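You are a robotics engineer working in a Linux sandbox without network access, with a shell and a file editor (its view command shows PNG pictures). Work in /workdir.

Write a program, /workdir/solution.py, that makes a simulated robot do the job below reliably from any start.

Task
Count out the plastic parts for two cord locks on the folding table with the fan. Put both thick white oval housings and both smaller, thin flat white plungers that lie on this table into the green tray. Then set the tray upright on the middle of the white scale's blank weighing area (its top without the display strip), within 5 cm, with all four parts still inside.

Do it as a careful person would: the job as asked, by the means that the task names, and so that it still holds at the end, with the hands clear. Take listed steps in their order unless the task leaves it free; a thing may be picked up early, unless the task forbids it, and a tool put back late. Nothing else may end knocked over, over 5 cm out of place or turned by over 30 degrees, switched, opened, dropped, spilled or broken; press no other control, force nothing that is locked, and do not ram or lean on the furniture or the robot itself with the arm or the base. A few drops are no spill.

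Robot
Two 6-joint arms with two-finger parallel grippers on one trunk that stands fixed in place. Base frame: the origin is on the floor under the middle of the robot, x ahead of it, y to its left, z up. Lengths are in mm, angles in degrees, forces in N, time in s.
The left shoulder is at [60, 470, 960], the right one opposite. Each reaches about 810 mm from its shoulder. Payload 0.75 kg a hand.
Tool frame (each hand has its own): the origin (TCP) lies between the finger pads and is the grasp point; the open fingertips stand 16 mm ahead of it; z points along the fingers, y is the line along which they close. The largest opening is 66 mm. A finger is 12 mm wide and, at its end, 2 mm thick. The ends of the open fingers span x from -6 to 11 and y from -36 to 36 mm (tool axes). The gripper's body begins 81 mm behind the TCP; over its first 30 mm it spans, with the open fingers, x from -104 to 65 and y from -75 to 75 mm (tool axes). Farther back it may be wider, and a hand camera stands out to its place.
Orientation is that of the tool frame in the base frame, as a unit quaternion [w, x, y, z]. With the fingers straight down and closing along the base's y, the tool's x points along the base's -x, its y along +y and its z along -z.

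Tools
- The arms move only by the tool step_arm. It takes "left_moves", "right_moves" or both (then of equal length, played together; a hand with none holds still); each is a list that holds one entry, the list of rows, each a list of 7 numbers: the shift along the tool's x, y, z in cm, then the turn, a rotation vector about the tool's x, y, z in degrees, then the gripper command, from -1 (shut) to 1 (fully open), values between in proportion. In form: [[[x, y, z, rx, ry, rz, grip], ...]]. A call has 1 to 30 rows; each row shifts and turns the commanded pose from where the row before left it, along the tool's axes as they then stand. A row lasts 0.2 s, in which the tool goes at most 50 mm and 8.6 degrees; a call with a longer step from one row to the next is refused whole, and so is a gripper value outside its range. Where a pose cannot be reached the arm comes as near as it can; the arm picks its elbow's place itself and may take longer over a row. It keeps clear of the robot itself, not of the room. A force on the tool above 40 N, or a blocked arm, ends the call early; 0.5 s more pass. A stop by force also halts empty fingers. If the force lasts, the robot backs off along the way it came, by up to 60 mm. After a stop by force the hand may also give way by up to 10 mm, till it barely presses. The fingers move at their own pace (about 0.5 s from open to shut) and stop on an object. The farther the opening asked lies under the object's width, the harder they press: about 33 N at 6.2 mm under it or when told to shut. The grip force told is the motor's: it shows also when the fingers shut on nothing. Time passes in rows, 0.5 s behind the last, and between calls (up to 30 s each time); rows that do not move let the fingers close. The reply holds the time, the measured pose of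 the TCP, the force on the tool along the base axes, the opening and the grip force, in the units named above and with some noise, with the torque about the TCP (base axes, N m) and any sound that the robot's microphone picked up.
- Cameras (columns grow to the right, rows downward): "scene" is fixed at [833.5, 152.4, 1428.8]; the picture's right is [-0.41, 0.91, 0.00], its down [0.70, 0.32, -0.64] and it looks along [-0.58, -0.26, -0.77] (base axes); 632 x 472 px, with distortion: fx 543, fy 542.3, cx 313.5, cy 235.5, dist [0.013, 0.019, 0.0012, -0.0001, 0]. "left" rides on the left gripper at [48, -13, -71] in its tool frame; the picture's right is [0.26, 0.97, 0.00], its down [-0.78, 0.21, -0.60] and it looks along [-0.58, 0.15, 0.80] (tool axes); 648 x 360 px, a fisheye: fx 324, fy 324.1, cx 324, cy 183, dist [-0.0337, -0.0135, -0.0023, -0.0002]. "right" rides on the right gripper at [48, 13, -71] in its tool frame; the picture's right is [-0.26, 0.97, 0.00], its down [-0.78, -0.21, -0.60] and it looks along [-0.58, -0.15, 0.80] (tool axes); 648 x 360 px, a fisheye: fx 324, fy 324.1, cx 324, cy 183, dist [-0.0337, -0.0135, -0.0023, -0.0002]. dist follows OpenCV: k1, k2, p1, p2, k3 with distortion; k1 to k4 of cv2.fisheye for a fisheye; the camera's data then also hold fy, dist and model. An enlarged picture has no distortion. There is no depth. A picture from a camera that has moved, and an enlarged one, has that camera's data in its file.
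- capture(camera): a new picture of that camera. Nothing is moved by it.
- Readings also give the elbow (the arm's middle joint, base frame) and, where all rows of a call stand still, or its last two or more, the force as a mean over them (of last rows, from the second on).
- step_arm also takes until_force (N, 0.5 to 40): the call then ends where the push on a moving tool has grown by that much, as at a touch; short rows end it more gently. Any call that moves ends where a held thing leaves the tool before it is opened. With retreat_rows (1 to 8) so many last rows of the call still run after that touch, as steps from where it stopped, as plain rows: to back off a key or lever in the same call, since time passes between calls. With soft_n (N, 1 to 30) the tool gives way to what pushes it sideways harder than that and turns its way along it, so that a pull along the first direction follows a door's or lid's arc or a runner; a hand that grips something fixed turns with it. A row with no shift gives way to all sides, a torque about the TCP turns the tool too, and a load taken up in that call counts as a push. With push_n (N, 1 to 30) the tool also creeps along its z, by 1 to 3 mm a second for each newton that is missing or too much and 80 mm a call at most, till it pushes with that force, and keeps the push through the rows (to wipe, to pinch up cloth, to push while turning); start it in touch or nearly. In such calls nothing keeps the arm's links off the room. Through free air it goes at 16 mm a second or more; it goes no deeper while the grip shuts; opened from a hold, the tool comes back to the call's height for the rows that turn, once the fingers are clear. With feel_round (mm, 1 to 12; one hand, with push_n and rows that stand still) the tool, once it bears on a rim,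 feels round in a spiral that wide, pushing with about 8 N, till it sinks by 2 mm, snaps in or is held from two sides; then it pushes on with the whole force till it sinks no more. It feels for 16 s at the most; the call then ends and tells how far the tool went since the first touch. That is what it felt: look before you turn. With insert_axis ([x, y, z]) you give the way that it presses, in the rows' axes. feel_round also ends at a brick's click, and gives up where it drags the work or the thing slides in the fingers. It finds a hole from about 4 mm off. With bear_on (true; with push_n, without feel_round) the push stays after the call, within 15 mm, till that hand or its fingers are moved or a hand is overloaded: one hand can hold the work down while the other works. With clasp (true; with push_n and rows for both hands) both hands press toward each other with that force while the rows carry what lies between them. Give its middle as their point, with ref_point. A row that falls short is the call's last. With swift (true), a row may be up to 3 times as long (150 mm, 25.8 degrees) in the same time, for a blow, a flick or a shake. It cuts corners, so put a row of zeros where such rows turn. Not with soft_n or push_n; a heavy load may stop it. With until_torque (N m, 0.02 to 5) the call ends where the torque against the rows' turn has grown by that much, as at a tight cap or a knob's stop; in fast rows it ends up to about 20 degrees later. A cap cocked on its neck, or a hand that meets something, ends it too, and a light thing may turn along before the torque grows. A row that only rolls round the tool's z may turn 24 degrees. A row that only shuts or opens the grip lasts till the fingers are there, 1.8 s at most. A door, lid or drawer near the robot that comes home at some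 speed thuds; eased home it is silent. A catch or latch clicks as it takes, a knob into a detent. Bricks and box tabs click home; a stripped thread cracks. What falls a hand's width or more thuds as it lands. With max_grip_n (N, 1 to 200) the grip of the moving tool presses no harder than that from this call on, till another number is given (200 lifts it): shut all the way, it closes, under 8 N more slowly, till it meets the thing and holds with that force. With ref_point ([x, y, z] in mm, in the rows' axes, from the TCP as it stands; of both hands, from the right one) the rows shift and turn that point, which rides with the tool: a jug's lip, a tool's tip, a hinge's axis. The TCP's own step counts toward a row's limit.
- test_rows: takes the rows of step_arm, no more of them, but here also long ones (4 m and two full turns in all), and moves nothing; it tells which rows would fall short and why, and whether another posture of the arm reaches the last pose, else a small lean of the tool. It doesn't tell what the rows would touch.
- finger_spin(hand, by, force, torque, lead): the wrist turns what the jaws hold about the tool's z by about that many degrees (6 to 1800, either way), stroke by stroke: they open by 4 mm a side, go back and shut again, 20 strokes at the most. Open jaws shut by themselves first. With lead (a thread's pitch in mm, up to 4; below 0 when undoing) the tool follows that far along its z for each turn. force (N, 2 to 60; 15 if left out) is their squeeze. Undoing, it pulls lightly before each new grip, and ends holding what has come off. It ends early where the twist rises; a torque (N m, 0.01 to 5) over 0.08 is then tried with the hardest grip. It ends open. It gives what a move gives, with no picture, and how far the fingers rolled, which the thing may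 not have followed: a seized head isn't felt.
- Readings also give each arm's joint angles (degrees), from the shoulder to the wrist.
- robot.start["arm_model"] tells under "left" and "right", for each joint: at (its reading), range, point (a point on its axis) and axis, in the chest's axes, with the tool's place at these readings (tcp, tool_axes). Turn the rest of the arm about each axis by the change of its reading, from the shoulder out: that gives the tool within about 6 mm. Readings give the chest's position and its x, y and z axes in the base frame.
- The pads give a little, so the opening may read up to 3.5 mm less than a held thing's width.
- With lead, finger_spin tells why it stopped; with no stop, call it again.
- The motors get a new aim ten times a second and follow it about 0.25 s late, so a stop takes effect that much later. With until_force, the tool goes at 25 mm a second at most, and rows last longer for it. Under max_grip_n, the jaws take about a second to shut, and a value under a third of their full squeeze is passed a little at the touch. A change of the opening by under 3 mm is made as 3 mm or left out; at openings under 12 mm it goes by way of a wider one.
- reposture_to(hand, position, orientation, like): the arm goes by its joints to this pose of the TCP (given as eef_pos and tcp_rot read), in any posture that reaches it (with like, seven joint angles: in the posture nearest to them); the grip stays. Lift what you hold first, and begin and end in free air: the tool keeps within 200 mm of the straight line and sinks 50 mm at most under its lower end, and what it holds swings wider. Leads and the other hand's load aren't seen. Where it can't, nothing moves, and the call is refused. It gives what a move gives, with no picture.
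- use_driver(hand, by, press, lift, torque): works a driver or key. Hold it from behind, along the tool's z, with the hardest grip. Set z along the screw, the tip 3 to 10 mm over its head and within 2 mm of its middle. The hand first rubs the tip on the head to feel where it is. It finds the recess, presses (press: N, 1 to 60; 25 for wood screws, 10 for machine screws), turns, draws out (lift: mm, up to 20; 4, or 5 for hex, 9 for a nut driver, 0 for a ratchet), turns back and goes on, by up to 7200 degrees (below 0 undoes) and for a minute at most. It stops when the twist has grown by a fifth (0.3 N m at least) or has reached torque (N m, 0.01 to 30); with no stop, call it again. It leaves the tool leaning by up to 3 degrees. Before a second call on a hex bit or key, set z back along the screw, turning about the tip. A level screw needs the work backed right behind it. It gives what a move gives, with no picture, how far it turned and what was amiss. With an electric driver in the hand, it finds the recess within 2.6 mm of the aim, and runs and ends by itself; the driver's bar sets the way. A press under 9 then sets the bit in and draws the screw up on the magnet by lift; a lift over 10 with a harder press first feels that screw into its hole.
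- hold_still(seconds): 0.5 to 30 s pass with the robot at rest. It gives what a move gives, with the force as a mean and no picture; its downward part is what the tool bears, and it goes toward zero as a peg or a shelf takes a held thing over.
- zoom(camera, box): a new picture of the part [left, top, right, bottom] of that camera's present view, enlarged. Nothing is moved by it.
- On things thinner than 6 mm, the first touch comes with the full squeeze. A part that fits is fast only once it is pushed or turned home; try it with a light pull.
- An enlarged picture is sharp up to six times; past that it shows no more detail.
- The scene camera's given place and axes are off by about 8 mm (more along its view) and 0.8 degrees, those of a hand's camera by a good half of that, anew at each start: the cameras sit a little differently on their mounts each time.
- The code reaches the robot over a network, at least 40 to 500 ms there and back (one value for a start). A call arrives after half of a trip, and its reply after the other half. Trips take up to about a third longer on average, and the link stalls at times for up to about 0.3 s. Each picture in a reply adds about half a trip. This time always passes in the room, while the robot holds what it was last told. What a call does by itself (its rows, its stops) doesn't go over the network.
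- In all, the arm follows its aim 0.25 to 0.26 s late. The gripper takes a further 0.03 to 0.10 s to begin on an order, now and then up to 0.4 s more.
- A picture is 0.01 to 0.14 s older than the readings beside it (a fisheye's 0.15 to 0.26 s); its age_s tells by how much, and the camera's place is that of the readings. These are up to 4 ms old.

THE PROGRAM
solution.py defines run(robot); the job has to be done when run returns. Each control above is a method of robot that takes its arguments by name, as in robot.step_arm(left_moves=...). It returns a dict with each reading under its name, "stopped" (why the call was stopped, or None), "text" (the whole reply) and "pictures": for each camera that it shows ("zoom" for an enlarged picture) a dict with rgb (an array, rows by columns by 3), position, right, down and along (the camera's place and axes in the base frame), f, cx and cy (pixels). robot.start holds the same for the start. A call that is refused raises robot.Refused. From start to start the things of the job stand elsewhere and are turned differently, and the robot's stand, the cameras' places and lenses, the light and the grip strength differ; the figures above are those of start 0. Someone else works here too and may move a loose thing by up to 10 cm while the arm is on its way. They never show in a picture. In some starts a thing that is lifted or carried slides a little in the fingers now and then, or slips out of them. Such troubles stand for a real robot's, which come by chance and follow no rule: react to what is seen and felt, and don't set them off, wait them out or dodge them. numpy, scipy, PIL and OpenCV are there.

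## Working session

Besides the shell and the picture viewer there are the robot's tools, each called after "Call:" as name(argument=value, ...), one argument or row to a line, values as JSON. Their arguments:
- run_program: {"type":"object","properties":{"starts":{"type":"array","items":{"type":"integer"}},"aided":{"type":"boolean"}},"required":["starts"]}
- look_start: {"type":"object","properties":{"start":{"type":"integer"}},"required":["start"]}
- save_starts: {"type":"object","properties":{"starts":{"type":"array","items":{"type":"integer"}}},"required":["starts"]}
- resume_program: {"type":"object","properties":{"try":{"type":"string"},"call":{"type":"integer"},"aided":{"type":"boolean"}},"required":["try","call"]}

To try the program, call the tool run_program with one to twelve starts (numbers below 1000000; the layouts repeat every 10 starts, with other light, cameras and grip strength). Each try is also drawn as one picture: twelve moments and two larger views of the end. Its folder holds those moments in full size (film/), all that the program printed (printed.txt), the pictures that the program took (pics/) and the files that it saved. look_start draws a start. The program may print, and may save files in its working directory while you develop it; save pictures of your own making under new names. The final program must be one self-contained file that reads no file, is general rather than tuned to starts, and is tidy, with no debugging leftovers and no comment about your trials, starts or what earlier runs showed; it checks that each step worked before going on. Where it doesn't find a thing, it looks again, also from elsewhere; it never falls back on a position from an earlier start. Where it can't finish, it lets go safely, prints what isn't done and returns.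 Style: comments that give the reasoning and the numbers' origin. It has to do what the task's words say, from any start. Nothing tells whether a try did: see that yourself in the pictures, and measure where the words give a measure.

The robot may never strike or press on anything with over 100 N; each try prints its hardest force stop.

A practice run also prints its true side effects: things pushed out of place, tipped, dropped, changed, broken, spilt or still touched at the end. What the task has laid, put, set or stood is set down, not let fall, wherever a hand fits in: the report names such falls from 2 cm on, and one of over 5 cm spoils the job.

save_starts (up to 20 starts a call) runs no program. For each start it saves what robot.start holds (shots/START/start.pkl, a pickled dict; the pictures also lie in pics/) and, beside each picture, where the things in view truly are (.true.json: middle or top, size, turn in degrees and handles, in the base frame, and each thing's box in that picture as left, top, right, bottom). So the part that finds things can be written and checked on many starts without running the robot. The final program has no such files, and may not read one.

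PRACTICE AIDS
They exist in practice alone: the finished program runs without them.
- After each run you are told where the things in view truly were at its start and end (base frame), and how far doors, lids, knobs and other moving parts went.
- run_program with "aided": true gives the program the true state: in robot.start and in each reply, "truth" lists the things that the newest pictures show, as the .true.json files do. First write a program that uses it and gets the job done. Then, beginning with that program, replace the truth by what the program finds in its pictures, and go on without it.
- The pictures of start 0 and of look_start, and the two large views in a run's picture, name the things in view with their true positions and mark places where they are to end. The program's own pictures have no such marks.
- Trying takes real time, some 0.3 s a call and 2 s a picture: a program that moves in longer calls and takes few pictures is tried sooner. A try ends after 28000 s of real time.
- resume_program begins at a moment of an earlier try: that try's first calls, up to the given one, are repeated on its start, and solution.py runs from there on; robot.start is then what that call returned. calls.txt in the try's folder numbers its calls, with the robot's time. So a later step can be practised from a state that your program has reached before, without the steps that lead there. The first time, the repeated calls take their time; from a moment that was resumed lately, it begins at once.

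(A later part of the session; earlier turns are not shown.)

```bash
cd /workdir/dev; cat p5_job.py
```

```text
# --------------------------------------------------------------------------------------- the job

ROUNDS = 20        # six do the job when nothing goes wrong
SURE = 0.25        # the outline score from which a thing counts as seen
GLIMPSED = 0.15    # the same from close by, where only a side or two are in the picture
MOVED = 130.0      # how far off a thing is sought: the 100 mm that someone may move it, and a camera's error
REACH = 720.0      # along the table from under a shoulder: the stretched arm, the leaning hand, a camera's error
TOLERANCE = 30.0   # of the 50 mm that the task allows; the rest is left for the error of looking


def likeliest(*things):
    return max((thing for thing in things if thing and thing.score > SURE), key=lambda t: t.score, default=None)


class Watch:
    """Follows the tray or the scale with cameras that stand still, for a hand whose own view is blocked.

    Only changes are taken from them, so their errors of place cancel.
    """

    def __init__(self, cameras, thing):
        sightings = {camera: find_outline(camera.look(), thing, MOVED) for camera in cameras}
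        # Two cameras place a thing up to 50 mm apart. Farther off, a faint sighting is of something else.
        self.sightings = {camera: seen for camera, seen in sightings.items()
                          if seen.score > SURE and norm(seen.xy - thing.xy) < 55}
        if not self.sightings and max(seen.score for seen in sightings.values()) > 2 * SURE:
            raise Setback(f"the {thing.shape.name} has been moved")

    def follow(self, thing):
        """The thing as it has been moved since the last call, or None if no move shows."""
        for camera, before in sorted(self.sightings.items(), key=lambda item: -item[1].score):
            after = find_outline(camera.look(), before, MOVED)
            if after.score > max(SURE, 0.5 * before.score):
                # Up to 7 mm or degrees may come from the working hand hiding a part of the outline.
                if norm(after.xy - before.xy) < 7 and abs(after.yaw - before.yaw) < 7:
                    return None

                def moved(old):
                    return replace(old, xy=old.xy + after.xy - before.xy, yaw=old.yaw + after.yaw - before.yaw)

                self.sightings = {each: moved(seen) for each, seen in self.sightings.items()}
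                return moved(thing)
        return None


class Job:
    def __init__(self, robot):
        self.arms = [Arm(robot, "left"), Arm(robot, "right")]
        self.scene = SceneCamera(robot)
        self.room = Room()
        self.lost = True          # whether the whole table has to be looked over
        self.delivered = 0        # parts that the fingers still held when deep inside the tray
        self.all_in_at = None     # the count in the tray at which the table was found bare
        self.handovers = 0        # how often the tray was set down on the way
        self.visits = []          # which arm went where for a part
        self.false_leads = []     # where it then saw none

    # ---- getting about

    def other(self, arm):
        return self.arms[arm is self.arms[0]]

    def clear_height(self):
        """For the fingertips: 13 mm above the tray's rim, so a part that slips falls less than 5 cm."""
        return (self.room.tray.top if self.room.tray else TABLE_Z + TRAY.height) + 13

    def travel(self, arm, goal, pace=22.0):
        if norm(goal.p - arm.pose.p) > 8 or goal.angle_to(arm.pose) > 4:
            arm.rise_to(self.clear_height(), pace)
            arm.move(*self.room.route(arm, goal), pace=pace)

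    def rest(self, arm, watched):
        self.travel(arm, rest_pose(arm, watched))

    def watch(self, thing, working_arm):
        self.rest(self.other(working_arm), thing.xy)
        return Watch([self.other(working_arm), self.scene], thing)

    def best_look(self, point, distance, purpose=None):
        return cheapest((look for arm in self.arms for look in self.room.looks(arm, point, distance)), purpose)

    def take_up(self, look, point):
        """Only one hand is over the table at a time."""
        self.rest(self.other(look.arm), point[:2])
        self.travel(look.arm, look.pose)
        return look.arm

    def let_go(self):
        """Set down what a hand still holds, and take the open fingers up and clear."""
        for arm in self.arms:
            if arm.holding:
                arm.lower_to_touch(np.append(arm.tip[:2], TABLE_Z))
                arm.grip(arm.width + 20)
            arm.rise_to(self.clear_height() + 10, pace=12)
            if arm.opening < OPEN:
                arm.grip(OPEN)
                arm.height_error /= 2   # about half of what was felt belongs to that posture alone

    # ---- looking

    def survey(self):
        """Find the tray, the scale and what stands in the way, from high above all of them."""
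        room = self.room
        views = [arm.look() for arm in self.arms]
        for arm, y in itertools.product(self.arms, (380, 60)):
            self.rest(arm, [480, np.copysign(y, arm.shoulder[1])])
            views.append(arm.look())
        views.append(self.scene.look())

        def find(view, shape, *more):
            return find_outline(view, Thing(shape, FIELD_MIDDLE), FIELD_HALF, *more)

        tray = likeliest(*(find(view, TRAY) for view in views))
        scale = likeliest(*(face_scale(view, find(view, SCALE)) for view in views))
        if not (tray and scale):
            raise Setback("the tray or the scale is not to be seen")
        room.scale = scale
        room.tray = replace(tray, base=room.support(tray.xy))
        room.fan = likeliest(room.fan, *(find(view, FAN, 0, scale) for view in views))
        room.inland = find_table(views, room.places)
        open_table = np.all([room.inland > 0] + [t.beside(room.places) > 45 for t in (tray, scale, room.fan) if t], 0)
        room.posts = find_posts(views[:-1], room.places, open_table)
        self.lost = False

    def inspect(self, thing, distance):
        """Look down on the tray or the scale; a second time if it turns out to stand elsewhere."""
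        for _ in range(2):
            arm = self.take_up(self.best_look(thing.foot, distance, f"look at the {thing.shape.name}"), thing.foot)
            view = arm.look()
            expected, thing = thing, self.find_again(view, thing)
            # Within 20 mm of the aim, the fingers hide none of the tray's floor.
            if norm(thing.xy - expected.xy) < 20:
                break
        return arm, view, thing

    def find_again(self, view, thing):
        seen = likeliest(find_outline(view, thing, MOVED))
        if not seen:
            self.lost = True
            raise Setback(f"the {thing.shape.name} is not where it was")
        return seen

    def look_into_tray(self):
        room = self.room
        # From 260 mm the picture holds the whole tray, from 340 mm the scale under it too.
        arm, view, tray = self.inspect(room.tray, 340 if room.tray.base > TABLE_Z else 260)
        if max(tray.base, room.support(tray.xy)) > TABLE_Z:
            room.scale = self.find_again(view, room.scale)
            tray = find_outline(view, replace(tray, base=room.support(tray.xy)), 20, 15)
        room.tray = tray
        close = arm.zoom(view.box_round(tray.foot, 85))
        room.contents = [part for part in find_parts(close, tray.xy, 72, tray.base + TRAY_FLOOR)
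                         if tray.beside(part.xy) < -TRAY_WALL]

    def viewpoints(self):
        """The cameras as they stand; then the hands all round the tray, and all over the table."""
        yield from (self.scene, *self.arms)
        places = [self.room.tray.xy + 110 * toward(angle) for angle in (0, 120, 240)]
        for place in places + list(itertools.product((300, 490), (-380, -180, 120, 350))):
            point = np.append(place, TABLE_Z)
            look = self.best_look(point, 330)
            if look:
                yield self.take_up(look, point)

    def search(self):
        """A part that still lies on the table, or None."""
        for camera in self.viewpoints():
            view = camera.look()
            places = [place for place in find_specks(view)
                      if min(norm(place - arm.shoulder[:2]) for arm in self.arms) < REACH
                      and sum(norm(place - lead) < 20 for lead in self.false_leads) < 2]
            for place in places[:4]:
                box = view.box_round(np.append(place, TABLE_Z), 40)
                for part in find_parts(camera.zoom(box), place, 15) if box else []:
                    return part
        self.all_in_at = len(self.room.contents)
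        self.false_leads = []
        return None

    # ---- the parts

    def fetch(self, part):
        room = self.room

        def effort(arm):
            """The part's place is still rough, so a margin that seems broken does not rule an arm out yet."""
            grasp = min(room.part_grasps(arm, part), key=lambda c: c.cost)
            return 2 * grasp.cost + min(FORBIDDEN, *(c.cost for c in room.part_places(grasp)))

        # An arm that has been here before has failed, so the other gets its turn if it is not much worse.
        arm = min(self.arms, key=lambda arm: effort(arm) + 25 * sum(
            visitor is arm and norm(xy - part.xy) < 12 for visitor, xy in self.visits))
        self.visits.append((arm, part.xy))
        watch = self.watch(room.tray, arm)
        grasp = self.choose_grasp(arm, part, watch)
        room.tried.append(grasp.pose)
        self.pick(grasp)
        self.lay_in_tray(grasp, watch)

    def choose_grasp(self, arm, part, watch):
        """Look at the part and its neighbours from 100 mm above, and choose the grasp by that one view."""
        room = self.room
        self.false_leads.append(part.xy)   # until the part is seen there
        self.travel(arm, cheapest(room.looks(arm, part.foot, 210), "look at the part").pose)
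        view = arm.look()
        tray, room.scale = (
            thing.beside(part.xy) < 60 and likeliest(find_outline(view, thing, 25, 7.5)) or thing
            for thing in (watch.follow(room.tray) or room.tray, room.scale))
        room.move_tray(tray)
        room.nearby = [p for p in find_parts(view, part.xy, 60) if tray.beside(p.xy) > -TRAY_FLANGE]
        if not room.nearby:
            room.tried.append(arm.pose)
            raise Setback("no part lies where one was seen")
        self.false_leads.pop()
        skews = (0, -10, 10, -22, 22, -36, 36)
        return cheapest((c for p in room.nearby for c in room.part_grasps(arm, p, skews)), "grasp the part")

    def pick(self, grasp):
        arm, part, R = grasp.arm, grasp.thing, grasp.pose.R
        # Leaning, a finger stands on one corner, and the patch that meets a flat part lies toward that corner.
        pinch = TIP - 6 * R[2, 0] * X

        def look_again(doubt):
            seen = [p for p in find_parts(arm.look(), part.xy, doubt + 8, least=0.55)
                    if norm(p.xy - part.xy) < doubt and abs(wrap(p.yaw - part.yaw, 180)) < 20]
            if not seen:
                raise Setback("the part no longer lies as it did")
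            return replace(part, xy=min(seen, key=lambda p: norm(p.xy - part.xy) + 8 * (p.shape is not part.shape)).xy)

        arm.opening = grasp.span + FINGER_PLAY
        self.travel(arm, grasp.pose.shifted(-60 * R[:, 2]))
        # An error of the camera's angle counts only with the part's distance from the fingertips, so each
        # look from nearer cuts it down. At 14 mm the fingertips still pass over a housing.
        for doubt, next_stop in ((26, -34 * R[:, 2]), (14, 14 * Z)):
            part = look_again(doubt)
            arm.move(Pose.putting(pinch, part.foot + next_stop, R), pace=12)
        part = look_again(14)
        for tries_left in (2, 1, 0):
            aim = Pose.putting(pinch, part.foot, R)
            arm.move(aim.shifted(11 * Z), pace=8, settle=0)
            arm.lower_to_touch(aim.of(TIP))
            # The camera looks slantwise, so only the felt height fixes the part's place. The pads have to
            # meet it within 3.5 mm of its middle, as its straight flanks are 10 mm long or less.
            arm.feel_table()
            part = look_again(16)
            if abs((part.foot - arm.pose.of(pinch))[:2] @ R[:2, 0]) < 3.5 or not tries_left:
                break
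            arm.rise_to(TABLE_Z + 12, pace=8)
        arm.grip(0, GENTLE_GRIP)
        # The pads give up to 3.5 mm, and the plunger's pin adds 2 mm to its width.
        if not part.shape.width - 4 < arm.width < grasp.span + 3:
            raise Setback(f"the fingers closed to {arm.width:.0f} mm, which is not the {part.shape.name}")

    def lay_in_tray(self, grasp, watch):
        """Or, if this arm cannot reach into the tray, on the table for the other arm."""
        room, arm = self.room, grasp.arm
        room.nearby.remove(grasp.thing)
        for _ in range(4):
            inside = cheapest(room.part_places(grasp))
            place = (inside or cheapest((replace(way, cost=way.cost + rank)
                                         for rank, stop in enumerate(room.stops(grasp.thing))
                                         for way in room.ways_down(grasp, stop.foot)), "pass the part on")).pose
            above = (self.clear_height() - place.of(TIP)[2]) * Z
            self.travel(arm, place.shifted(above), pace=16)
            moved = watch.follow(room.tray)
            if not moved:
                break
            room.move_tray(moved)
        # As much of the rim as shows beside the shut fingers mends the error of the looks from farther off.
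        seen = find_outline(arm.look(), room.tray, 20, 0)
        if inside and seen.score > GLIMPSED:
            place = place.shifted(np.append(seen.xy - room.tray.xy, 0))
            arm.move(place.shifted(above), pace=10, settle=0)
        arm.move(place.shifted(12 * Z), pace=10, settle=0)
        self.delivered += bool(inside)
        arm.lower_to_touch(place.of(TIP))
        arm.grip(arm.width + 10)

    # ---- the tray

    def choose_tray_move(self):
        """Onto the scale if one arm can well do that; else to a place on the table from which the other can."""
        room = self.room

        def best_move(goal):
            return cheapest(c for arm in self.arms for c in room.tray_grasps(arm, goal))

        direct = best_move(replace(room.tray, xy=room.scale.at(BLANK_MIDDLE), base=room.scale.top))
        # A second grasp is worth it to avoid about two margins that are only just kept.
        if not direct or direct.cost > 20 * (1 + self.handovers):
            relay = next(filter(None, map(best_move, room.stops(room.tray))), None)
            if relay and not (direct and direct.cost < relay.cost + 10):
                self.handovers += 1
                return relay
        if not direct:
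            raise Setback("there is no safe way to carry the tray")
        return direct

    def grasp_tray(self, arm, hold):
        """Two looks in the grasp's own attitude: at the whole tray, then at the wall from 15 mm above it."""
        room = self.room

        def before_wall(back):
            pose = wall_pose(room.tray, *hold)
            return pose.shifted(-back * pose.R[:, 2])

        def look_from(pose, doubt, turning):
            self.travel(arm, pose)
            seen = find_outline(arm.look(), room.tray, doubt, turning)
            if seen.score < GLIMPSED:
                raise Setback("the tray no longer stands as it did")
            room.move_tray(seen)

        look_from(wall_look(arm, before_wall(0)), 36, 15)
        look_from(before_wall(WALL_DEPTH + 15), 18, 0)
        arm.opening = WALL_OPENING
        arm.move(before_wall(WALL_DEPTH + 10), pace=10, settle=2)
        for back in (10, 0):
            arm.move(before_wall(back), pace=10, settle=0)
        arm.grip(0)
        if not arm.holding or arm.width > 6:
            raise Setback(f"the fingers closed to {arm.width:.0f} mm on the tray's 2 mm wall")

    def carry_tray(self):
        room = self.room
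        *_, room.scale = self.inspect(room.scale, 340)
        choice = self.choose_tray_move()
        arm, goal, hold = choice.arm, choice.thing, choice.hold
        watch = self.watch(room.scale, arm)
        room.tried.append(choice.pose)
        if goal.base > TABLE_Z:
            # The arm's error goes with its attitude, so the scale is placed in the one that will carry the tray.
            look = Pose.putting(arm.sight(260), room.scale.foot, choice.pose.R)
            if room.cost(arm, look, OPEN) < FORBIDDEN:
                self.travel(arm, look)
                room.scale = likeliest(find_outline(arm.look(), room.scale, 42, 0)) or room.scale
        self.grasp_tray(arm, hold)
        off_aim = arm.pose.p - wall_pose(room.tray, *hold).p

        def holding(tray):
            return wall_pose(tray, *hold).shifted(off_aim)

        # 23 mm above the scale leave room for droop and sag, and are still under 5 cm above the table.
        lifted = replace(room.tray, base=room.scale.top + 23)
        arm.rise_to(holding(lifted).of(TIP)[2], pace=8)
        room.scale = watch.follow(room.scale) or room.scale
        for _ in range(4):
            xy = room.scale.at(BLANK_MIDDLE) if goal.base > TABLE_Z else goal.xy
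            arm.steer(holding(replace(lifted, xy=xy)))
            moved = watch.follow(room.scale)
            if not moved:
                break
            room.scale = moved
        room.move_tray(replace(lifted, xy=xy, base=goal.base))
        arm.move(holding(room.tray).shifted(10 * Z), pace=6, settle=0)
        arm.lower_to_touch(holding(room.tray).of(TIP))
        # In two steps, so that the tray settles while the fingers still steady it.
        for opening in (14, 28):
            arm.grip(opening)
        arm.move(arm.pose.shifted(-(WALL_DEPTH + 25) * arm.pose.R[:, 2]), pace=10, settle=0)

    # ---- the whole

    def missing(self):
        return Counter(WANTED) - Counter(part.shape for part in self.room.contents)

    def tray_in_place(self):
        return not self.lost and norm(self.room.tray.xy - self.room.scale.at(BLANK_MIDDLE)) < TOLERANCE

    def next_step(self):
        """Do the next thing that is missing. True once all is done and the hands are clear."""
        self.let_go()
        self.room.nearby = []
        if self.lost:
            self.survey()
        self.look_into_tray()
        # Sight and touch should both count four. If only one does, a bare table has to bear it out.
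        counted = [not self.missing(), self.delivered >= sum(WANTED.values())]
        if not (all(counted) or any(counted) and self.all_in_at == len(self.room.contents)):
            part = self.search()
            if part:
                self.fetch(part)
            elif not any(counted):
                raise Setback("a part is nowhere to be seen")
        elif not self.tray_in_place():
            self.carry_tray()
        else:
            for arm in self.arms:
                self.rest(arm, self.room.tray.xy)
            return True
        return False


def run(robot):
    job = Job(robot)
    for _ in range(ROUNDS):
        try:
            if job.next_step():
                print("Done: the tray stands on the scale with the four parts in it.")
                return
        except (Setback, robot.Refused) as setback:
            print("Setback:", setback)
    try:
        job.let_go()
    except (Setback, robot.Refused) as setback:
        print("A hand could not get clear:", setback)
    for shape, number in job.missing().items():
        print(f"Not done: {number} {shape.name}(s) not seen in the tray.")
    if not job.tray_in_place():
        print("Not done: the tray is not on the middle of the scale's weighing area.")
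```

```bash
cd /workdir/dev; cat p4_plan.py; cat hook.py
```

```text
# -------------------------------------------------------------------------------------- planning

# Choices are ranked by cost. A margin that is just kept costs 10, one that is broken FORBIDDEN.
FORBIDDEN = 100.0
SHOULDER_Y = 470.0    # either shoulder's distance from the robot's middle
MAX_TWIST = 140.0     # the wrist rolls 175 degrees either way, and a tilt takes up some of that
# The least gap and the gap that is ample. Where there is no other way, a finger may graze a light thing.
GAPS = {HOUSING: (-2, 8), PLUNGER: (-2, 8), TRAY: (-3, 14), SCALE: (-1, 12), BUTTON: (3, 15), FAN: (3, 35)}
FINGER_PLAY = 12.0    # opening beyond a part's width: twice the arm's error of 3 mm, on each side
WALL_OPENING = 36.0   # passes the tray's rim with about 12 mm to spare on each side
WALL_DEPTH = 23.0     # how far the fingers reach down the 32 mm wall; they stay above the parts
LEVEL_ROLL = 12.0     # holds the tray level: its wall leans out by 5 degrees, and it droops by 7 in the pads


def margin_cost(gap, least, ample):
    return 10 * ramp(gap, ample, least) ** 2 + (FORBIDDEN + least - gap) * (gap < least)


@dataclass(eq=False)
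class Choice:
    cost: float
    arm: Arm
    pose: Pose
    thing: Thing = None
    span: float = 0.0      # of a part, along the line on which the fingers close
    hold: tuple = ()       # of the tray: the arguments of wall_pose


def cheapest(choices, purpose=None):
    """The best choice that keeps all margins; None if there is none, or a setback if a purpose is named."""
    best = min((c for c in choices if c.cost < FORBIDDEN), key=lambda c: c.cost, default=None)
    if purpose and not best:
        raise Setback("there is no safe way to " + purpose)
    return best


def wall_pose(tray, wall, offset, way, lean):
    """The pose that pinches the wall facing `wall` (own axes), with the camera looking along it one `way`."""
    outward = tray.yaw + wall
    half = (TRAY.width if wall % 180 else TRAY.length) / 2 - TRAY_FLANGE
    rim = tray.xy + half * toward(outward) + offset * toward(outward + 90)
    R = attitude(outward + 90 * way, lean, -way * LEVEL_ROLL)
    return Pose.putting(TIP - WALL_DEPTH * Z, np.append(rim, tray.top), R)


def wall_look(arm, pinch):
    """The pose, turned like the pinch, that sees its place on the rim and most of the tray round it."""
    return Pose.putting(arm.sight(210), pinch.of(TIP - WALL_DEPTH * Z), pinch.R)


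def rest_place(arm):
    """Above the table's near edge on the arm's own side: 100 mm over the bench, out of the other's way."""
    return np.array([265.0, np.copysign(290, arm.shoulder[1]), 950.0])


def rest_pose(arm, watched):
    """At the rest place, with the camera turned to a point of the table."""
    def aim(pose):
        eye = pose.of(arm.sight(0))
        line = np.append(watched, TABLE_Z) - eye
        return (pose.of(arm.sight(1)) - eye) @ line / norm(line)

    return max((Pose(rest_place(arm), attitude(heading, lean))
                for heading in range(-85, 86, 5) for lean in (0, 10, 20)), key=aim)


class Room:
    """Where things are believed to be, and how a hand can move among them."""

    def __init__(self):
        self.tray = self.scale = self.fan = None
        self.posts = []
        self.places = grid(FIELD_MIDDLE, FIELD_HALF + 80, 4)
        self.inland = None   # how far inside the table's edge these places lie
        self.contents = []   # the parts in the tray
        self.nearby = []     # the parts on the table in the last close look
        self.tried = []      # the poses of all grasps so far, and of looks that showed no part

    def support(self, xy):
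        """Height under a tray at xy. It begins to ride up where its floor reaches the scale's edge."""
        return TABLE_Z + SCALE.height * ramp(self.scale.beside(xy), TRAY.width / 2 - TRAY_WALL, 0)

    def move_tray(self, tray):
        """Note that the tray has moved, with what lies in it."""
        old, self.tray = self.tray, tray
        self.contents = [replace(part, xy=tray.at((part.xy - old.xy) @ old.axes), base=tray.base + TRAY_FLOOR,
                                 yaw=part.yaw + tray.yaw - old.yaw) for part in self.contents]

    def cost(self, arm, pose, opening, ignored=()):
        tilt, twist = arm.tilt_and_twist(pose)
        cost = (2 * margin_cost(MAX_STRETCH - arm.stretch(pose), 0, 45) + margin_cost(MAX_TWIST - abs(twist), 0, 50)
                + abs(twist) / 90 + (norm(tilt) / 18) ** 2)
        # Near a straight wrist the forearm would have to roll over, and the hand lags far behind meanwhile.
        cost += margin_cost(arm.wrist_bend(pose), 12, 25)
        if cost >= FORBIDDEN:
            return cost
        points = pose.of(hand_points(opening))
        button = self.scale and Thing(BUTTON, self.scale.at(TARE_BUTTON))
        for thing in (self.tray, self.scale, button, self.fan, *self.contents, *self.nearby):
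            if thing and thing not in ignored:
                cost += 3 * margin_cost(thing.gap(points), *GAPS[thing.shape])
        if self.posts:
            # They are placed too roughly to forbid anything.
            cost += 30 * ramp(min(post.gap(points) for post in self.posts), 45, -15) ** 2
        if self.fan:
            # The hand also has to come down to the pose, from 60 mm above.
            heads = self.fan.foot + (FAN_HEAD_HEIGHT - np.array([[0], [30], [60]])) * Z
            cost += 3 * margin_cost(norm(points[:, None] - heads).min() - FAN_HEAD_RADIUS, -5, 65)
        cost += margin_cost(np.maximum(points[:, 0] - BENCH_X, points[:, 2] - BENCH_Z).min(), 12, 40)
        # The other hand is at its rest place, within 125 mm of a point 80 mm above its grasp point.
        return cost + margin_cost(norm(points - rest_place(arm) * [1, -1, 1] - 80 * Z).min() - 125, 0, 50)

    def doubt(self, pose):
        """A grasp or look that comes up again has failed before, so it gives way to other good ones."""
        return 8 * sum(norm(pose.p - other.p) < 25 and pose.angle_to(other) < 35 for other in self.tried)

    def route(self, arm, goal):
        """The goal, after a detour point if that is clearer. A load stays low, so a slip does no harm."""
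        start = arm.pose
        middle = arm.between(start, goal, 2)[0]

        def cost(via):
            poses = arm.between(start, via, 5) + arm.between(via, goal, 5)
            costs = [self.cost(arm, pose, max(arm.opening, 25)) for pose in poses]
            if arm.holding and arm.width > 6:
                # A white part that slipped onto the white scale would be hard to find again.
                costs = np.add(costs, [20 * (self.scale.beside(pose.of(TIP)) < 15) for pose in poses])
            return np.mean(costs) + norm(via.p - middle.p) / 50

        detours = itertools.product((0, -60, 60, -120), (0, -80, 80), (0,) if arm.holding else (0, 70))
        return min((middle.shifted(np.array(detour)) for detour in detours), key=cost), goal

    def looks(self, arm, point, distance):
        """Poses from which the camera sees the point between the open fingers, and past tray and scale."""
        radial = bearing(point - arm.shoulder)
        screens = [thing for thing in (self.tray, self.scale) if thing.beside(point) > -20]
        for twist, lean in itertools.product((0, -30, 30, -60, 60, -90, 90), (-10, 0, 10, 20)):
            pose = Pose.putting(arm.sight(distance), point, attitude(radial + twist, lean))
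            line = pose.of(np.linspace(arm.sight(distance - 20), arm.sight(distance - 70), 6))
            hidden = sum(ramp(np.maximum(t.beside(line), line[:, 2] - t.top).min(), 20, -20) for t in screens)
            # The camera looks forward as it is, so leaning back gives the steeper view.
            yield Choice(self.cost(arm, pose, OPEN) + lean / 8 + 40 * hidden + self.doubt(pose), arm, pose)

    def part_grasps(self, arm, part, skews=(0, -10, 10)):
        """Across or along the part. The fingers turn it straight if they come down askew."""
        shape = part.shape
        for quarter, skew, lean in itertools.product(range(4), skews, (-20, -10, 0, 10, 20, 30)):
            span = round(np.abs(toward(90 * quarter + skew)) @ [shape.width, shape.length]
                         - 2 * shape.corner * (np.abs(toward(skew)).sum() - 1))
            pose = Pose.putting(TIP, part.foot, attitude(part.yaw + 90 * quarter + skew, lean))
            # The housing's ends are round, and the plunger has its pin on a long side.
            uneven = quarter % 2 == (shape is HOUSING)
            cost = max(self.cost(arm, pose.shifted(-back * pose.R[:, 2]), span + FINGER_PLAY, [part])
                       for back in (0, 20, 40, 60))
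            # A hand that leans back would have to tip the part to reach into the tray.
            cost += 4 * uneven + (skew / 7) ** 2 + max(-lean, 0) / 8
            yield Choice(cost + self.doubt(pose), arm, pose, part, span)

    def ways_down(self, grasp, point):
        """Poses that bring the held part to the point. It lies flat if the hand leans as it did in the grasp."""
        arm = grasp.arm
        radial, level = bearing(point - arm.shoulder), lean_of(grasp.pose.R)
        for twist, lean in itertools.product((0, -30, 30), (-10, 0, 10, 17, 24, 31)):
            pose = Pose.putting(TIP, point, attitude(radial + twist, lean))
            cost = self.cost(arm, pose, grasp.span + FINGER_PLAY, self.contents)
            yield Choice(cost + ((lean - level) / 11) ** 2, arm, pose)

    def part_places(self, grasp):
        """Poses that lay the part in the tray: 24 mm or more from its walls, and apart so that all show."""
        for spot in itertools.product((-36, -18, 0, 18, 36), (-22, -8, 8, 22)):
            point = np.append(self.tray.at(spot), self.tray.base + TRAY_FLOOR)
            # The outer spots come first, as they leave more room for the next part.
            crowding = 4 - norm(spot) / 10 + sum(50 * ramp(p.beside(point), 28, 0) ** 2 for p in self.contents)
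            for way in self.ways_down(grasp, point):
                yield replace(way, cost=way.cost + crowding)

    def stops(self, thing):
        """Free places where one arm can leave the thing for the other, the easiest for both first."""
        room_needed = thing.shape.length / 2 + 40
        free = self.inland > room_needed
        for other in (self.tray, self.scale, self.fan, *self.nearby):
            if other and other is not thing:
                free &= other.beside(self.places) > room_needed
        places = self.places[::5, ::5][free[::5, ::5]]
        reach = np.hypot(places[:, 0], np.abs(places[:, 1]) + SHOULDER_Y)
        return [replace(thing, xy=xy, base=TABLE_Z) for xy in places[np.argsort(reach)]
                if norm(xy - thing.xy) > 30][:30]

    def tray_grasps(self, arm, goal):
        """Holds on the tray's wall with which the arm can both lift it and set it down as `goal`."""
        for hold in itertools.product((0, 90, 180, 270), (0, -15, 15), (1, -1), (0, -12, 12, -22, 22)):
            wall, offset, *_ = hold
            # The middle of a long wall gives the tray's weight the shortest lever.
            cost = 3 * (wall % 180 == 0) + abs(offset) / 5
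            start, end = wall_pose(self.tray, *hold), wall_pose(goal, *hold)
            cost += (max(self.cost(arm, start, WALL_OPENING, [self.tray, *self.contents]),
                         self.cost(arm, wall_look(arm, start), OPEN, self.contents))
                     + self.cost(arm, end, WALL_OPENING, [self.tray, self.scale, *self.contents]))
            # The two arms' cameras may disagree by 25 mm, so that much reach is kept in hand.
            cost += margin_cost(MAX_STRETCH - max(arm.stretch(start), arm.stretch(end)), 15, 40)
            yield Choice(cost + self.doubt(start), arm, start, goal, hold=hold)




# ======== dev hook
import time as _t, traceback as _tb, functools as _ft
np.set_printoptions(precision=1,suppress=True,linewidth=220)
_F=[None];_TR={};_N=[0,0,0.0]
def _log(*a):
    if _F[0] is None: _F[0]=open('log.txt','w')
    print(*a,file=_F[0],flush=True)
def _s(x):
    if isinstance(x,Thing):
        key={'tray':'tray','scale':'kitchen scale','fan':'desk fan','housing':'cord','plunger':'cord'}.get(x.shape.name,'?')
        c=[(n,t) for n,ts in _TR.items() for t in ts if (n==key or (key in('cord','tray') and key in n))]
        e=''
        if c:
            n,t=min(c,key=lambda t:norm(x.xy-t[1]['centre'][:2]));e=' err%s'%np.round(x.xy-t['centre'][:2]).astype(int)
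            if key=='cord' and x.shape.name not in n: e+='!TYPE'
        return '%s(%.0f,%.0f y%.0f b%.0f s%.2f%s)'%(x.shape.name,*x.xy,x.yaw,x.base-700,x.score,e)
    if isinstance(x,Pose): return 'P(%s h%.0f t%.0f)'%(np.round(x.of(TIP),1),bearing(-x.R[:,0]),np.degrees(np.arccos(min(1,-x.R[2,2]))))
    if isinstance(x,Choice): return 'C(%.1f %s %s %s %s st%.0f)'%(x.cost,x.arm.side,_s(x.pose),x.span or '',x.hold or '',x.arm.stretch(x.pose))
    if isinstance(x,Arm): return x.side
    if isinstance(x,View): return 'pic%s'%getattr(x,'n','')
    if isinstance(x,Shape): return x.name
    if isinstance(x,(list,tuple)): return '['+' '.join(_s(y) for y in x)+']'
    if isinstance(x,(Job,Room,Watch)) or hasattr(x,'__next__'): return ''
    if isinstance(x,float): return '%.1f'%x
    return str(x)
def _wrap(f,name,pre=False):
    @_ft.wraps(f)
    def g(*a,**k):
        if pre: _log('>>',name,*[_s(x) for x in a],'call',_N[0],'t=%.0f'%_N[2])
        r=f(*a,**k)
        if not pre: _log('  ',name,*[_s(x) for x in a[:1] if isinstance(x,View)],'->',_s(r) if name!='find_posts' else [tuple(int(v) for v in p.xy) for p in r])
        return r
    return g
for _n in('find_outline','face_scale','find_posts','find_parts','cheapest','find_mount_error'): globals()[_n]=_wrap(globals()[_n],_n)
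for _n in [n for n,f in vars(Job).items() if callable(f) and n not in('__init__','other','clear_height','travel','missing','tray_in_place','is_free','let_go','viewpoints','rest','best_look','take_up')]: setattr(Job,_n,_wrap(getattr(Job,_n),_n,True))
Watch.follow=_wrap(Watch.follow,'follow')
_vi=View.__init__
def _vinit(s,*a,**k): _vi(s,*a,**k);s.n=_N[1]
View.__init__=_vinit
_mv=Arm.move;_lt=Arm.lower_to_touch;_gr=Arm.grip;_Q=[None]
def _move(s,*g,**k):
    _mv(s,*g,**k)
    if _Q[0] is not None: _Q[0].append(round(float(s.tip[2]),1))
    else: _log('   move',s.side,_s(g[-1]),'err',s.tip-g[-1].of(TIP),'F',np.array(s.reading[s.side+'_wrist_force']),'via '+_s(g[0]) if len(g)>1 else '')
def _low(s,*a,**k):
    _Q[0]=[round(float(s.tip[2]),1)]
    try: return _lt(s,*a,**k)
    finally: _log('   touch',s.side,_Q[0],'xyerr',(s.tip-a[0])[:2],'z %.1f'%s.tip[2],'F',np.array(s.reading[s.side+'_wrist_force']));_Q[0]=None
def _grip(s,o,*a,**k):
    _gr(s,o,*a,**k)
    if o<60:_log('   grip',s.side,'%.0f'%o,'->',s.width,_s(s.pose))
_lk=Arm.look
def _look(s):
    v=_lk(s)
    if s.holding and _TR:
        P=max((t for n,ts in _TR.items() if 'cord' in n for t in ts),key=lambda t:t['centre'][2]);T=_TR['green parts tray'][0]
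        _log('   HELD tip',s.tip,'true part',P['centre'],'tilt',P.get('tilt'),'foot',P['foot_top_z'][0],'true tray',T['centre'],'=> tray in arm frame',np.array(T['centre'][:2])-P['centre'][:2]+s.tip[:2],'believed',_J[0].room.tray.xy)
    return v
Arm.look=_look
_ft_=Arm.feel_table
def _feel(s):
    h=s.height_error;_ft_(s);_log('   FELT %.1f total %.1f lean %.0f'%(s.height_error-h,s.height_error,lean_of(s.pose.R)))
Arm.feel_table=_feel
_J=[None];_ji=Job.__init__
def _jinit(s,*a): _ji(s,*a);_J[0]=s
Job.__init__=_jinit
Arm.move=_move;Arm.lower_to_touch=_low;Arm.grip=_grip
_se=Setback.__init__
def _sinit(s,*a): _se(s,*a);_log('!! SETBACK',*a)
Setback.__init__=_sinit
class _Proxy:
    def __init__(s,r): s.r=r;s.start=r.start;s.Refused=r.Refused;s.note(r.start)
    def note(s,r):
        _N[2]=r.get('time_s',_N[2])
        T=r.get('truth') or []
        if isinstance(T,dict): T=T.get('things') or [t for v in T.values() for t in (v['things'] if isinstance(v,dict) else v)]
        new={}
        for t in T:
            if 'centre' in t: new.setdefault(t['name'],[]).append(t)
        for n,ts in new.items():
            if 'cord' not in n and n in _TR and len(ts)==1==len(_TR[n]) and norm(np.subtract(ts[0]['centre'],_TR[n][0]['centre']))>3: _log('   TRUTH moved',n,_TR[n][0]['centre'],'->',ts[0]['centre'],ts[0].get('yaw'),'tilt',ts[0].get('tilt'),'foot',ts[0].get('foot_top_z',[0])[0])
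        _TR.update(new)
    def __getattr__(s,n):
        f=getattr(s.r,n)
        def g(**k):
            _N[0]+=1
            try: r=f(**k)
            except s.Refused as e: _log('!! REFUSED',n,e);raise
            if r.get('pictures'): _N[1]+=1
            if r.get('stopped') or 'ound' in r['text']: _log('!! STOP/SOUND call',_N[0],r['stopped'],[l for l in r['text'].split('\n') if 'ound' in l][:2])
            s.note(r);return r
        return g
_run=run
def run(robot):
    t=_t.time()
    try: _run(_Proxy(robot))
    except Exception as e: _log(_tb.format_exc());print('CRASH',repr(e))
    finally: print('calls',_N[0],'pics',_N[1],'sim %.0f'%_N[2],'real %.0f'%(_t.time()-t),'cpu %.0f'%_t.process_time())
```

```bash
cd /workdir; wc runs/012_start106/log.txt; grep -v "^ *pic" runs/012_start106/log.txt | grep -E "TRUTH|HELD|FELT|touch|Setback|SETBACK|==|grasp|place" | cut -c1-260 | head -90
```

```text
  433  5710 33780 runs/012_start106/log.txt
>> choose_grasp  right housing(392,30 y171 b0 s0.91 err[1 3])  call 19 t=31
   touch right [712.3, 711.1, 709.9, 708.0, 704.7, 702.7, 701.0, 701.0, 700.8] xyerr [0.8 2. ] z 700.8 F [-2.5  0.   5.7]
   FELT -1.7 total -1.7 lean 30
   touch right [714.4, 716.3, 713.1, 712.2, 710.2, 710.0, 709.9, 709.7] xyerr [2.  1.6] z 709.3 F [-2.6 -3.9  4. ]
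   FELT 6.8 total 5.1 lean 31
   touch right [716.9, 716.1, 713.5, 711.7, 710.3, 710.6, 707.0, 702.4, 701.4, 699.8, 699.7, 699.3] xyerr [0.8 1. ] z 698.3 F [3.3 4.4 2.4]
   FELT -4.2 total 0.9 lean 31
!! SETBACK the part no longer lies as it did
>> choose_grasp  left housing(392,30 y169 b0 s0.91 err[2 3])  call 78 t=98
   touch left [712.7, 709.2, 708.4, 704.6, 703.0, 702.1, 700.4, 700.6, 700.4] xyerr [ 2. -3.] z 700.4 F [ 5.9 -7.8  5.3]
   FELT -0.6 total -0.6 lean 11
   HELD tip [490.1  11.6 750.8] true part [489.0, 12.0, 752.0] tilt 20 foot 745.0 true tray [500.0, -29.0, 717.0] => tray in arm frame [501.1 -29.4] believed [507.5 -29. ]
   touch left [715.9, 714.4, 714.0, 713.5, 713.0, 712.6, 712.7, 712.7] xyerr [ 1.3 -1.1] z 712.6 F [ 15.1 -14.5   4. ]
   TRUTH moved green parts tray [498.0, -26.0, 717.0] -> [493.0, -20.0, 717.0] -110.0 tilt 0 foot 700.0
   TRUTH moved green parts tray [493.0, -20.0, 717.0] -> [489.0, -16.0, 717.0] -110.0 tilt 0 foot 700.0
>> choose_grasp  right housing(388,-277 y36 b0 s0.90 err[-4  2])  call 128 t=158
   touch right [711.6, 709.5, 707.2, 706.5, 703.7, 701.7, 698.9, 699.1, 698.8] xyerr [1.9 1. ] z 698.9 F [-11.8  -6.5  10.3]
   FELT -1.1 total -0.7 lean 0
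   HELD tip [478.9 -32.2 746. ] true part [482.0, -37.0, 751.0] tilt 24 foot 743.0 true tray [489.0, -16.0, 717.0] => tray in arm frame [485.9 -11.2] believed [492.5 -14. ]
   touch right [721.4, 720.0, 715.4, 713.7, 711.6, 709.6, 708.9, 706.6, 706.3, 704.8, 704.7, 704.5] xyerr [0.8 0.1] z 704.5 F [1.7 2.3 6.5]
   TRUTH moved green parts tray [488.0, -18.0, 717.0] -> [492.0, -19.0, 717.0] -110.0 tilt 0 foot 700.0
>> choose_grasp  right plunger(432,-166 y163 b0 s0.90 err[-2  3])  call 178 t=215
   touch right [710.2, 709.1, 707.4, 706.3, 705.0, 701.6, 700.0, 699.9, 700.0] xyerr [1.3 1.1] z 700.0 F [-11.   -8.9   8.1]
   FELT 0.0 total -0.3 lean 0
   HELD tip [506.  -22.8 750.4] true part [509.0, -28.0, 751.0] tilt 22 foot 747.0 true tray [491.0, -21.0, 717.0] => tray in arm frame [488.  -15.8] believed [497.  -18.5]
   touch right [722.5, 722.7, 716.2, 715.5, 714.0, 713.6, 710.6, 708.2, 706.6, 706.9, 706.0, 705.9, 705.9] xyerr [2.5 2.1] z 706.0 F [8.  9.9 3.4]
   TRUTH moved green parts tray [494.0, -19.0, 717.0] -> [497.0, -22.0, 717.0] -110.0 tilt 0 foot 700.0
   TRUTH moved green parts tray [497.0, -22.0, 717.0] -> [493.0, -27.0, 717.0] -111.0 tilt 0 foot 700.0
>> choose_grasp  right plunger(382,-55 y195 b0 s0.92 err[-1  4])  call 230 t=272
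   touch right [712.7, 710.0, 708.5, 706.7, 703.0, 700.7, 699.8, 699.8, 699.7] xyerr [1.2 1. ] z 699.8 F [-8.2 -8.9  6.8]
   FELT -1.1 total -1.2 lean 10
   HELD tip [512.4 -62.4 750.3] true part [518.0, -66.0, 750.0] tilt 12 foot 747.0 true tray [496.0, -25.0, 717.0] => tray in arm frame [490.4 -21.4] believed [507.5 -15.5]
   TRUTH moved green parts tray [497.0, -31.0, 719.0] -> [497.0, -35.0, 718.0] -115.0 tilt 0 foot 700.0
   touch right [720.1, 719.4, 717.4, 716.7, 716.2, 714.6, 711.8, 708.6, 707.3, 707.1, 707.1, 707.0] xyerr [2.4 1.5] z 707.0 F [3.8 3.6 5.6]
   TRUTH moved green parts tray [500.0, -34.0, 717.0] -> [503.0, -38.0, 717.0] -115.0 tilt 0 foot 700.0
   TRUTH moved green parts tray [503.0, -38.0, 717.0] -> [500.0, -40.0, 717.0] -115.0 tilt 0 foot 700.0
>> grasp_tray  right [90 0 -1 22] call 286 t=347
   TRUTH moved green parts tray [500.0, -40.0, 717.0] -> [511.0, -29.0, 718.0] -116.0 tilt 1 foot 700.0
   TRUTH moved green parts tray [511.0, -29.0, 718.0] -> [528.0, -35.0, 717.0] -115.0 tilt 0 foot 700.0
   TRUTH moved green parts tray [528.0, -35.0, 717.0] -> [525.0, -31.0, 717.0] -113.0 tilt 0 foot 700.0
   TRUTH moved green parts tray [525.0, -31.0, 717.0] -> [520.0, -36.0, 741.0] -112.0 tilt 2 foot 721.0
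   TRUTH moved green parts tray [520.0, -36.0, 741.0] -> [520.0, -36.0, 759.0] -112.0 tilt 2 foot 739.0
   TRUTH moved green parts tray [520.0, -36.0, 759.0] -> [490.0, -32.0, 758.0] -112.0 tilt 2 foot 738.0
   TRUTH moved green parts tray [490.0, -32.0, 758.0] -> [460.0, -29.0, 760.0] -112.0 tilt 0 foot 742.0
   TRUTH moved green parts tray [460.0, -29.0, 760.0] -> [429.0, -22.0, 758.0] -112.0 tilt 0 foot 740.0
   TRUTH moved green parts tray [428.0, -22.0, 758.0] -> [430.0, -22.0, 733.0] -113.0 tilt 1 foot 714.0
   TRUTH moved green parts tray [431.0, -21.0, 732.0] -> [429.0, -24.0, 728.0] -113.0 tilt 1 foot 709.0
   TRUTH moved green parts tray [428.0, -25.0, 726.0] -> [429.0, -21.0, 725.0] -113.0 tilt 1 foot 706.0
   TRUTH moved green parts tray [428.0, -21.0, 722.0] -> [428.0, -23.0, 719.0] -113.0 tilt 1 foot 700.0
   touch right [721.6, 720.3, 716.7, 714.2, 713.5, 713.0, 710.7, 707.4, 707.3, 706.5, 706.3, 706.3] xyerr [1.9 2.7] z 706.3 F [4.4 8.2 7.4]
   TRUTH moved green parts tray [431.0, -21.0, 718.0] -> [436.0, -24.0, 717.0] -112.0 tilt 0 foot 700.0
   TRUTH moved green parts tray [436.0, -24.0, 717.0] -> [442.0, -27.0, 717.0] -111.0 tilt 0 foot 700.0
>> grasp_tray  left [90 0 1 12] call 330 t=412
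   TRUTH moved green parts tray [441.0, -27.0, 717.0] -> [446.0, -31.0, 720.0] -113.0 tilt 3 foot 700.0
   TRUTH moved green parts tray [446.0, -31.0, 720.0] -> [444.0, -30.0, 753.0] -113.0 tilt 3 foot 733.0
   TRUTH moved green parts tray [444.0, -30.0, 753.0] -> [443.0, -27.0, 759.0] -113.0 tilt 2 foot 739.0
   TRUTH moved green parts tray [442.0, -26.0, 759.0] -> [458.0, 1.0, 761.0] -113.0 tilt 2 foot 741.0
   TRUTH moved green parts tray [458.0, 1.0, 761.0] -> [473.0, 34.0, 759.0] -113.0 tilt 2 foot 739.0
   TRUTH moved green parts tray [473.0, 34.0, 759.0] -> [487.0, 63.0, 760.0] -113.0 tilt 2 foot 740.0
   TRUTH moved green parts tray [487.0, 63.0, 760.0] -> [501.0, 95.0, 759.0] -113.0 tilt 2 foot 739.0
   TRUTH moved green parts tray [501.0, 95.0, 759.0] -> [518.0, 127.0, 761.0] -113.0 tilt 2 foot 740.0
   TRUTH moved green parts tray [518.0, 127.0, 761.0] -> [533.0, 156.0, 760.0] -113.0 tilt 2 foot 740.0
   TRUTH moved green parts tray [533.0, 156.0, 760.0] -> [548.0, 186.0, 760.0] -113.0 tilt 3 foot 740.0
   TRUTH moved green parts tray [548.0, 186.0, 760.0] -> [545.0, 189.0, 748.0] -113.0 tilt 2 foot 728.0
   TRUTH moved green parts tray [550.0, 186.0, 742.0] -> [547.0, 186.0, 738.0] -113.0 tilt 3 foot 718.0
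   touch left [742.9, 741.5, 740.3, 739.1, 737.6, 736.2, 733.1, 732.7, 732.5] xyerr [-0.5 -1.3] z 732.5 F [-10.    4.2   7.3]
```

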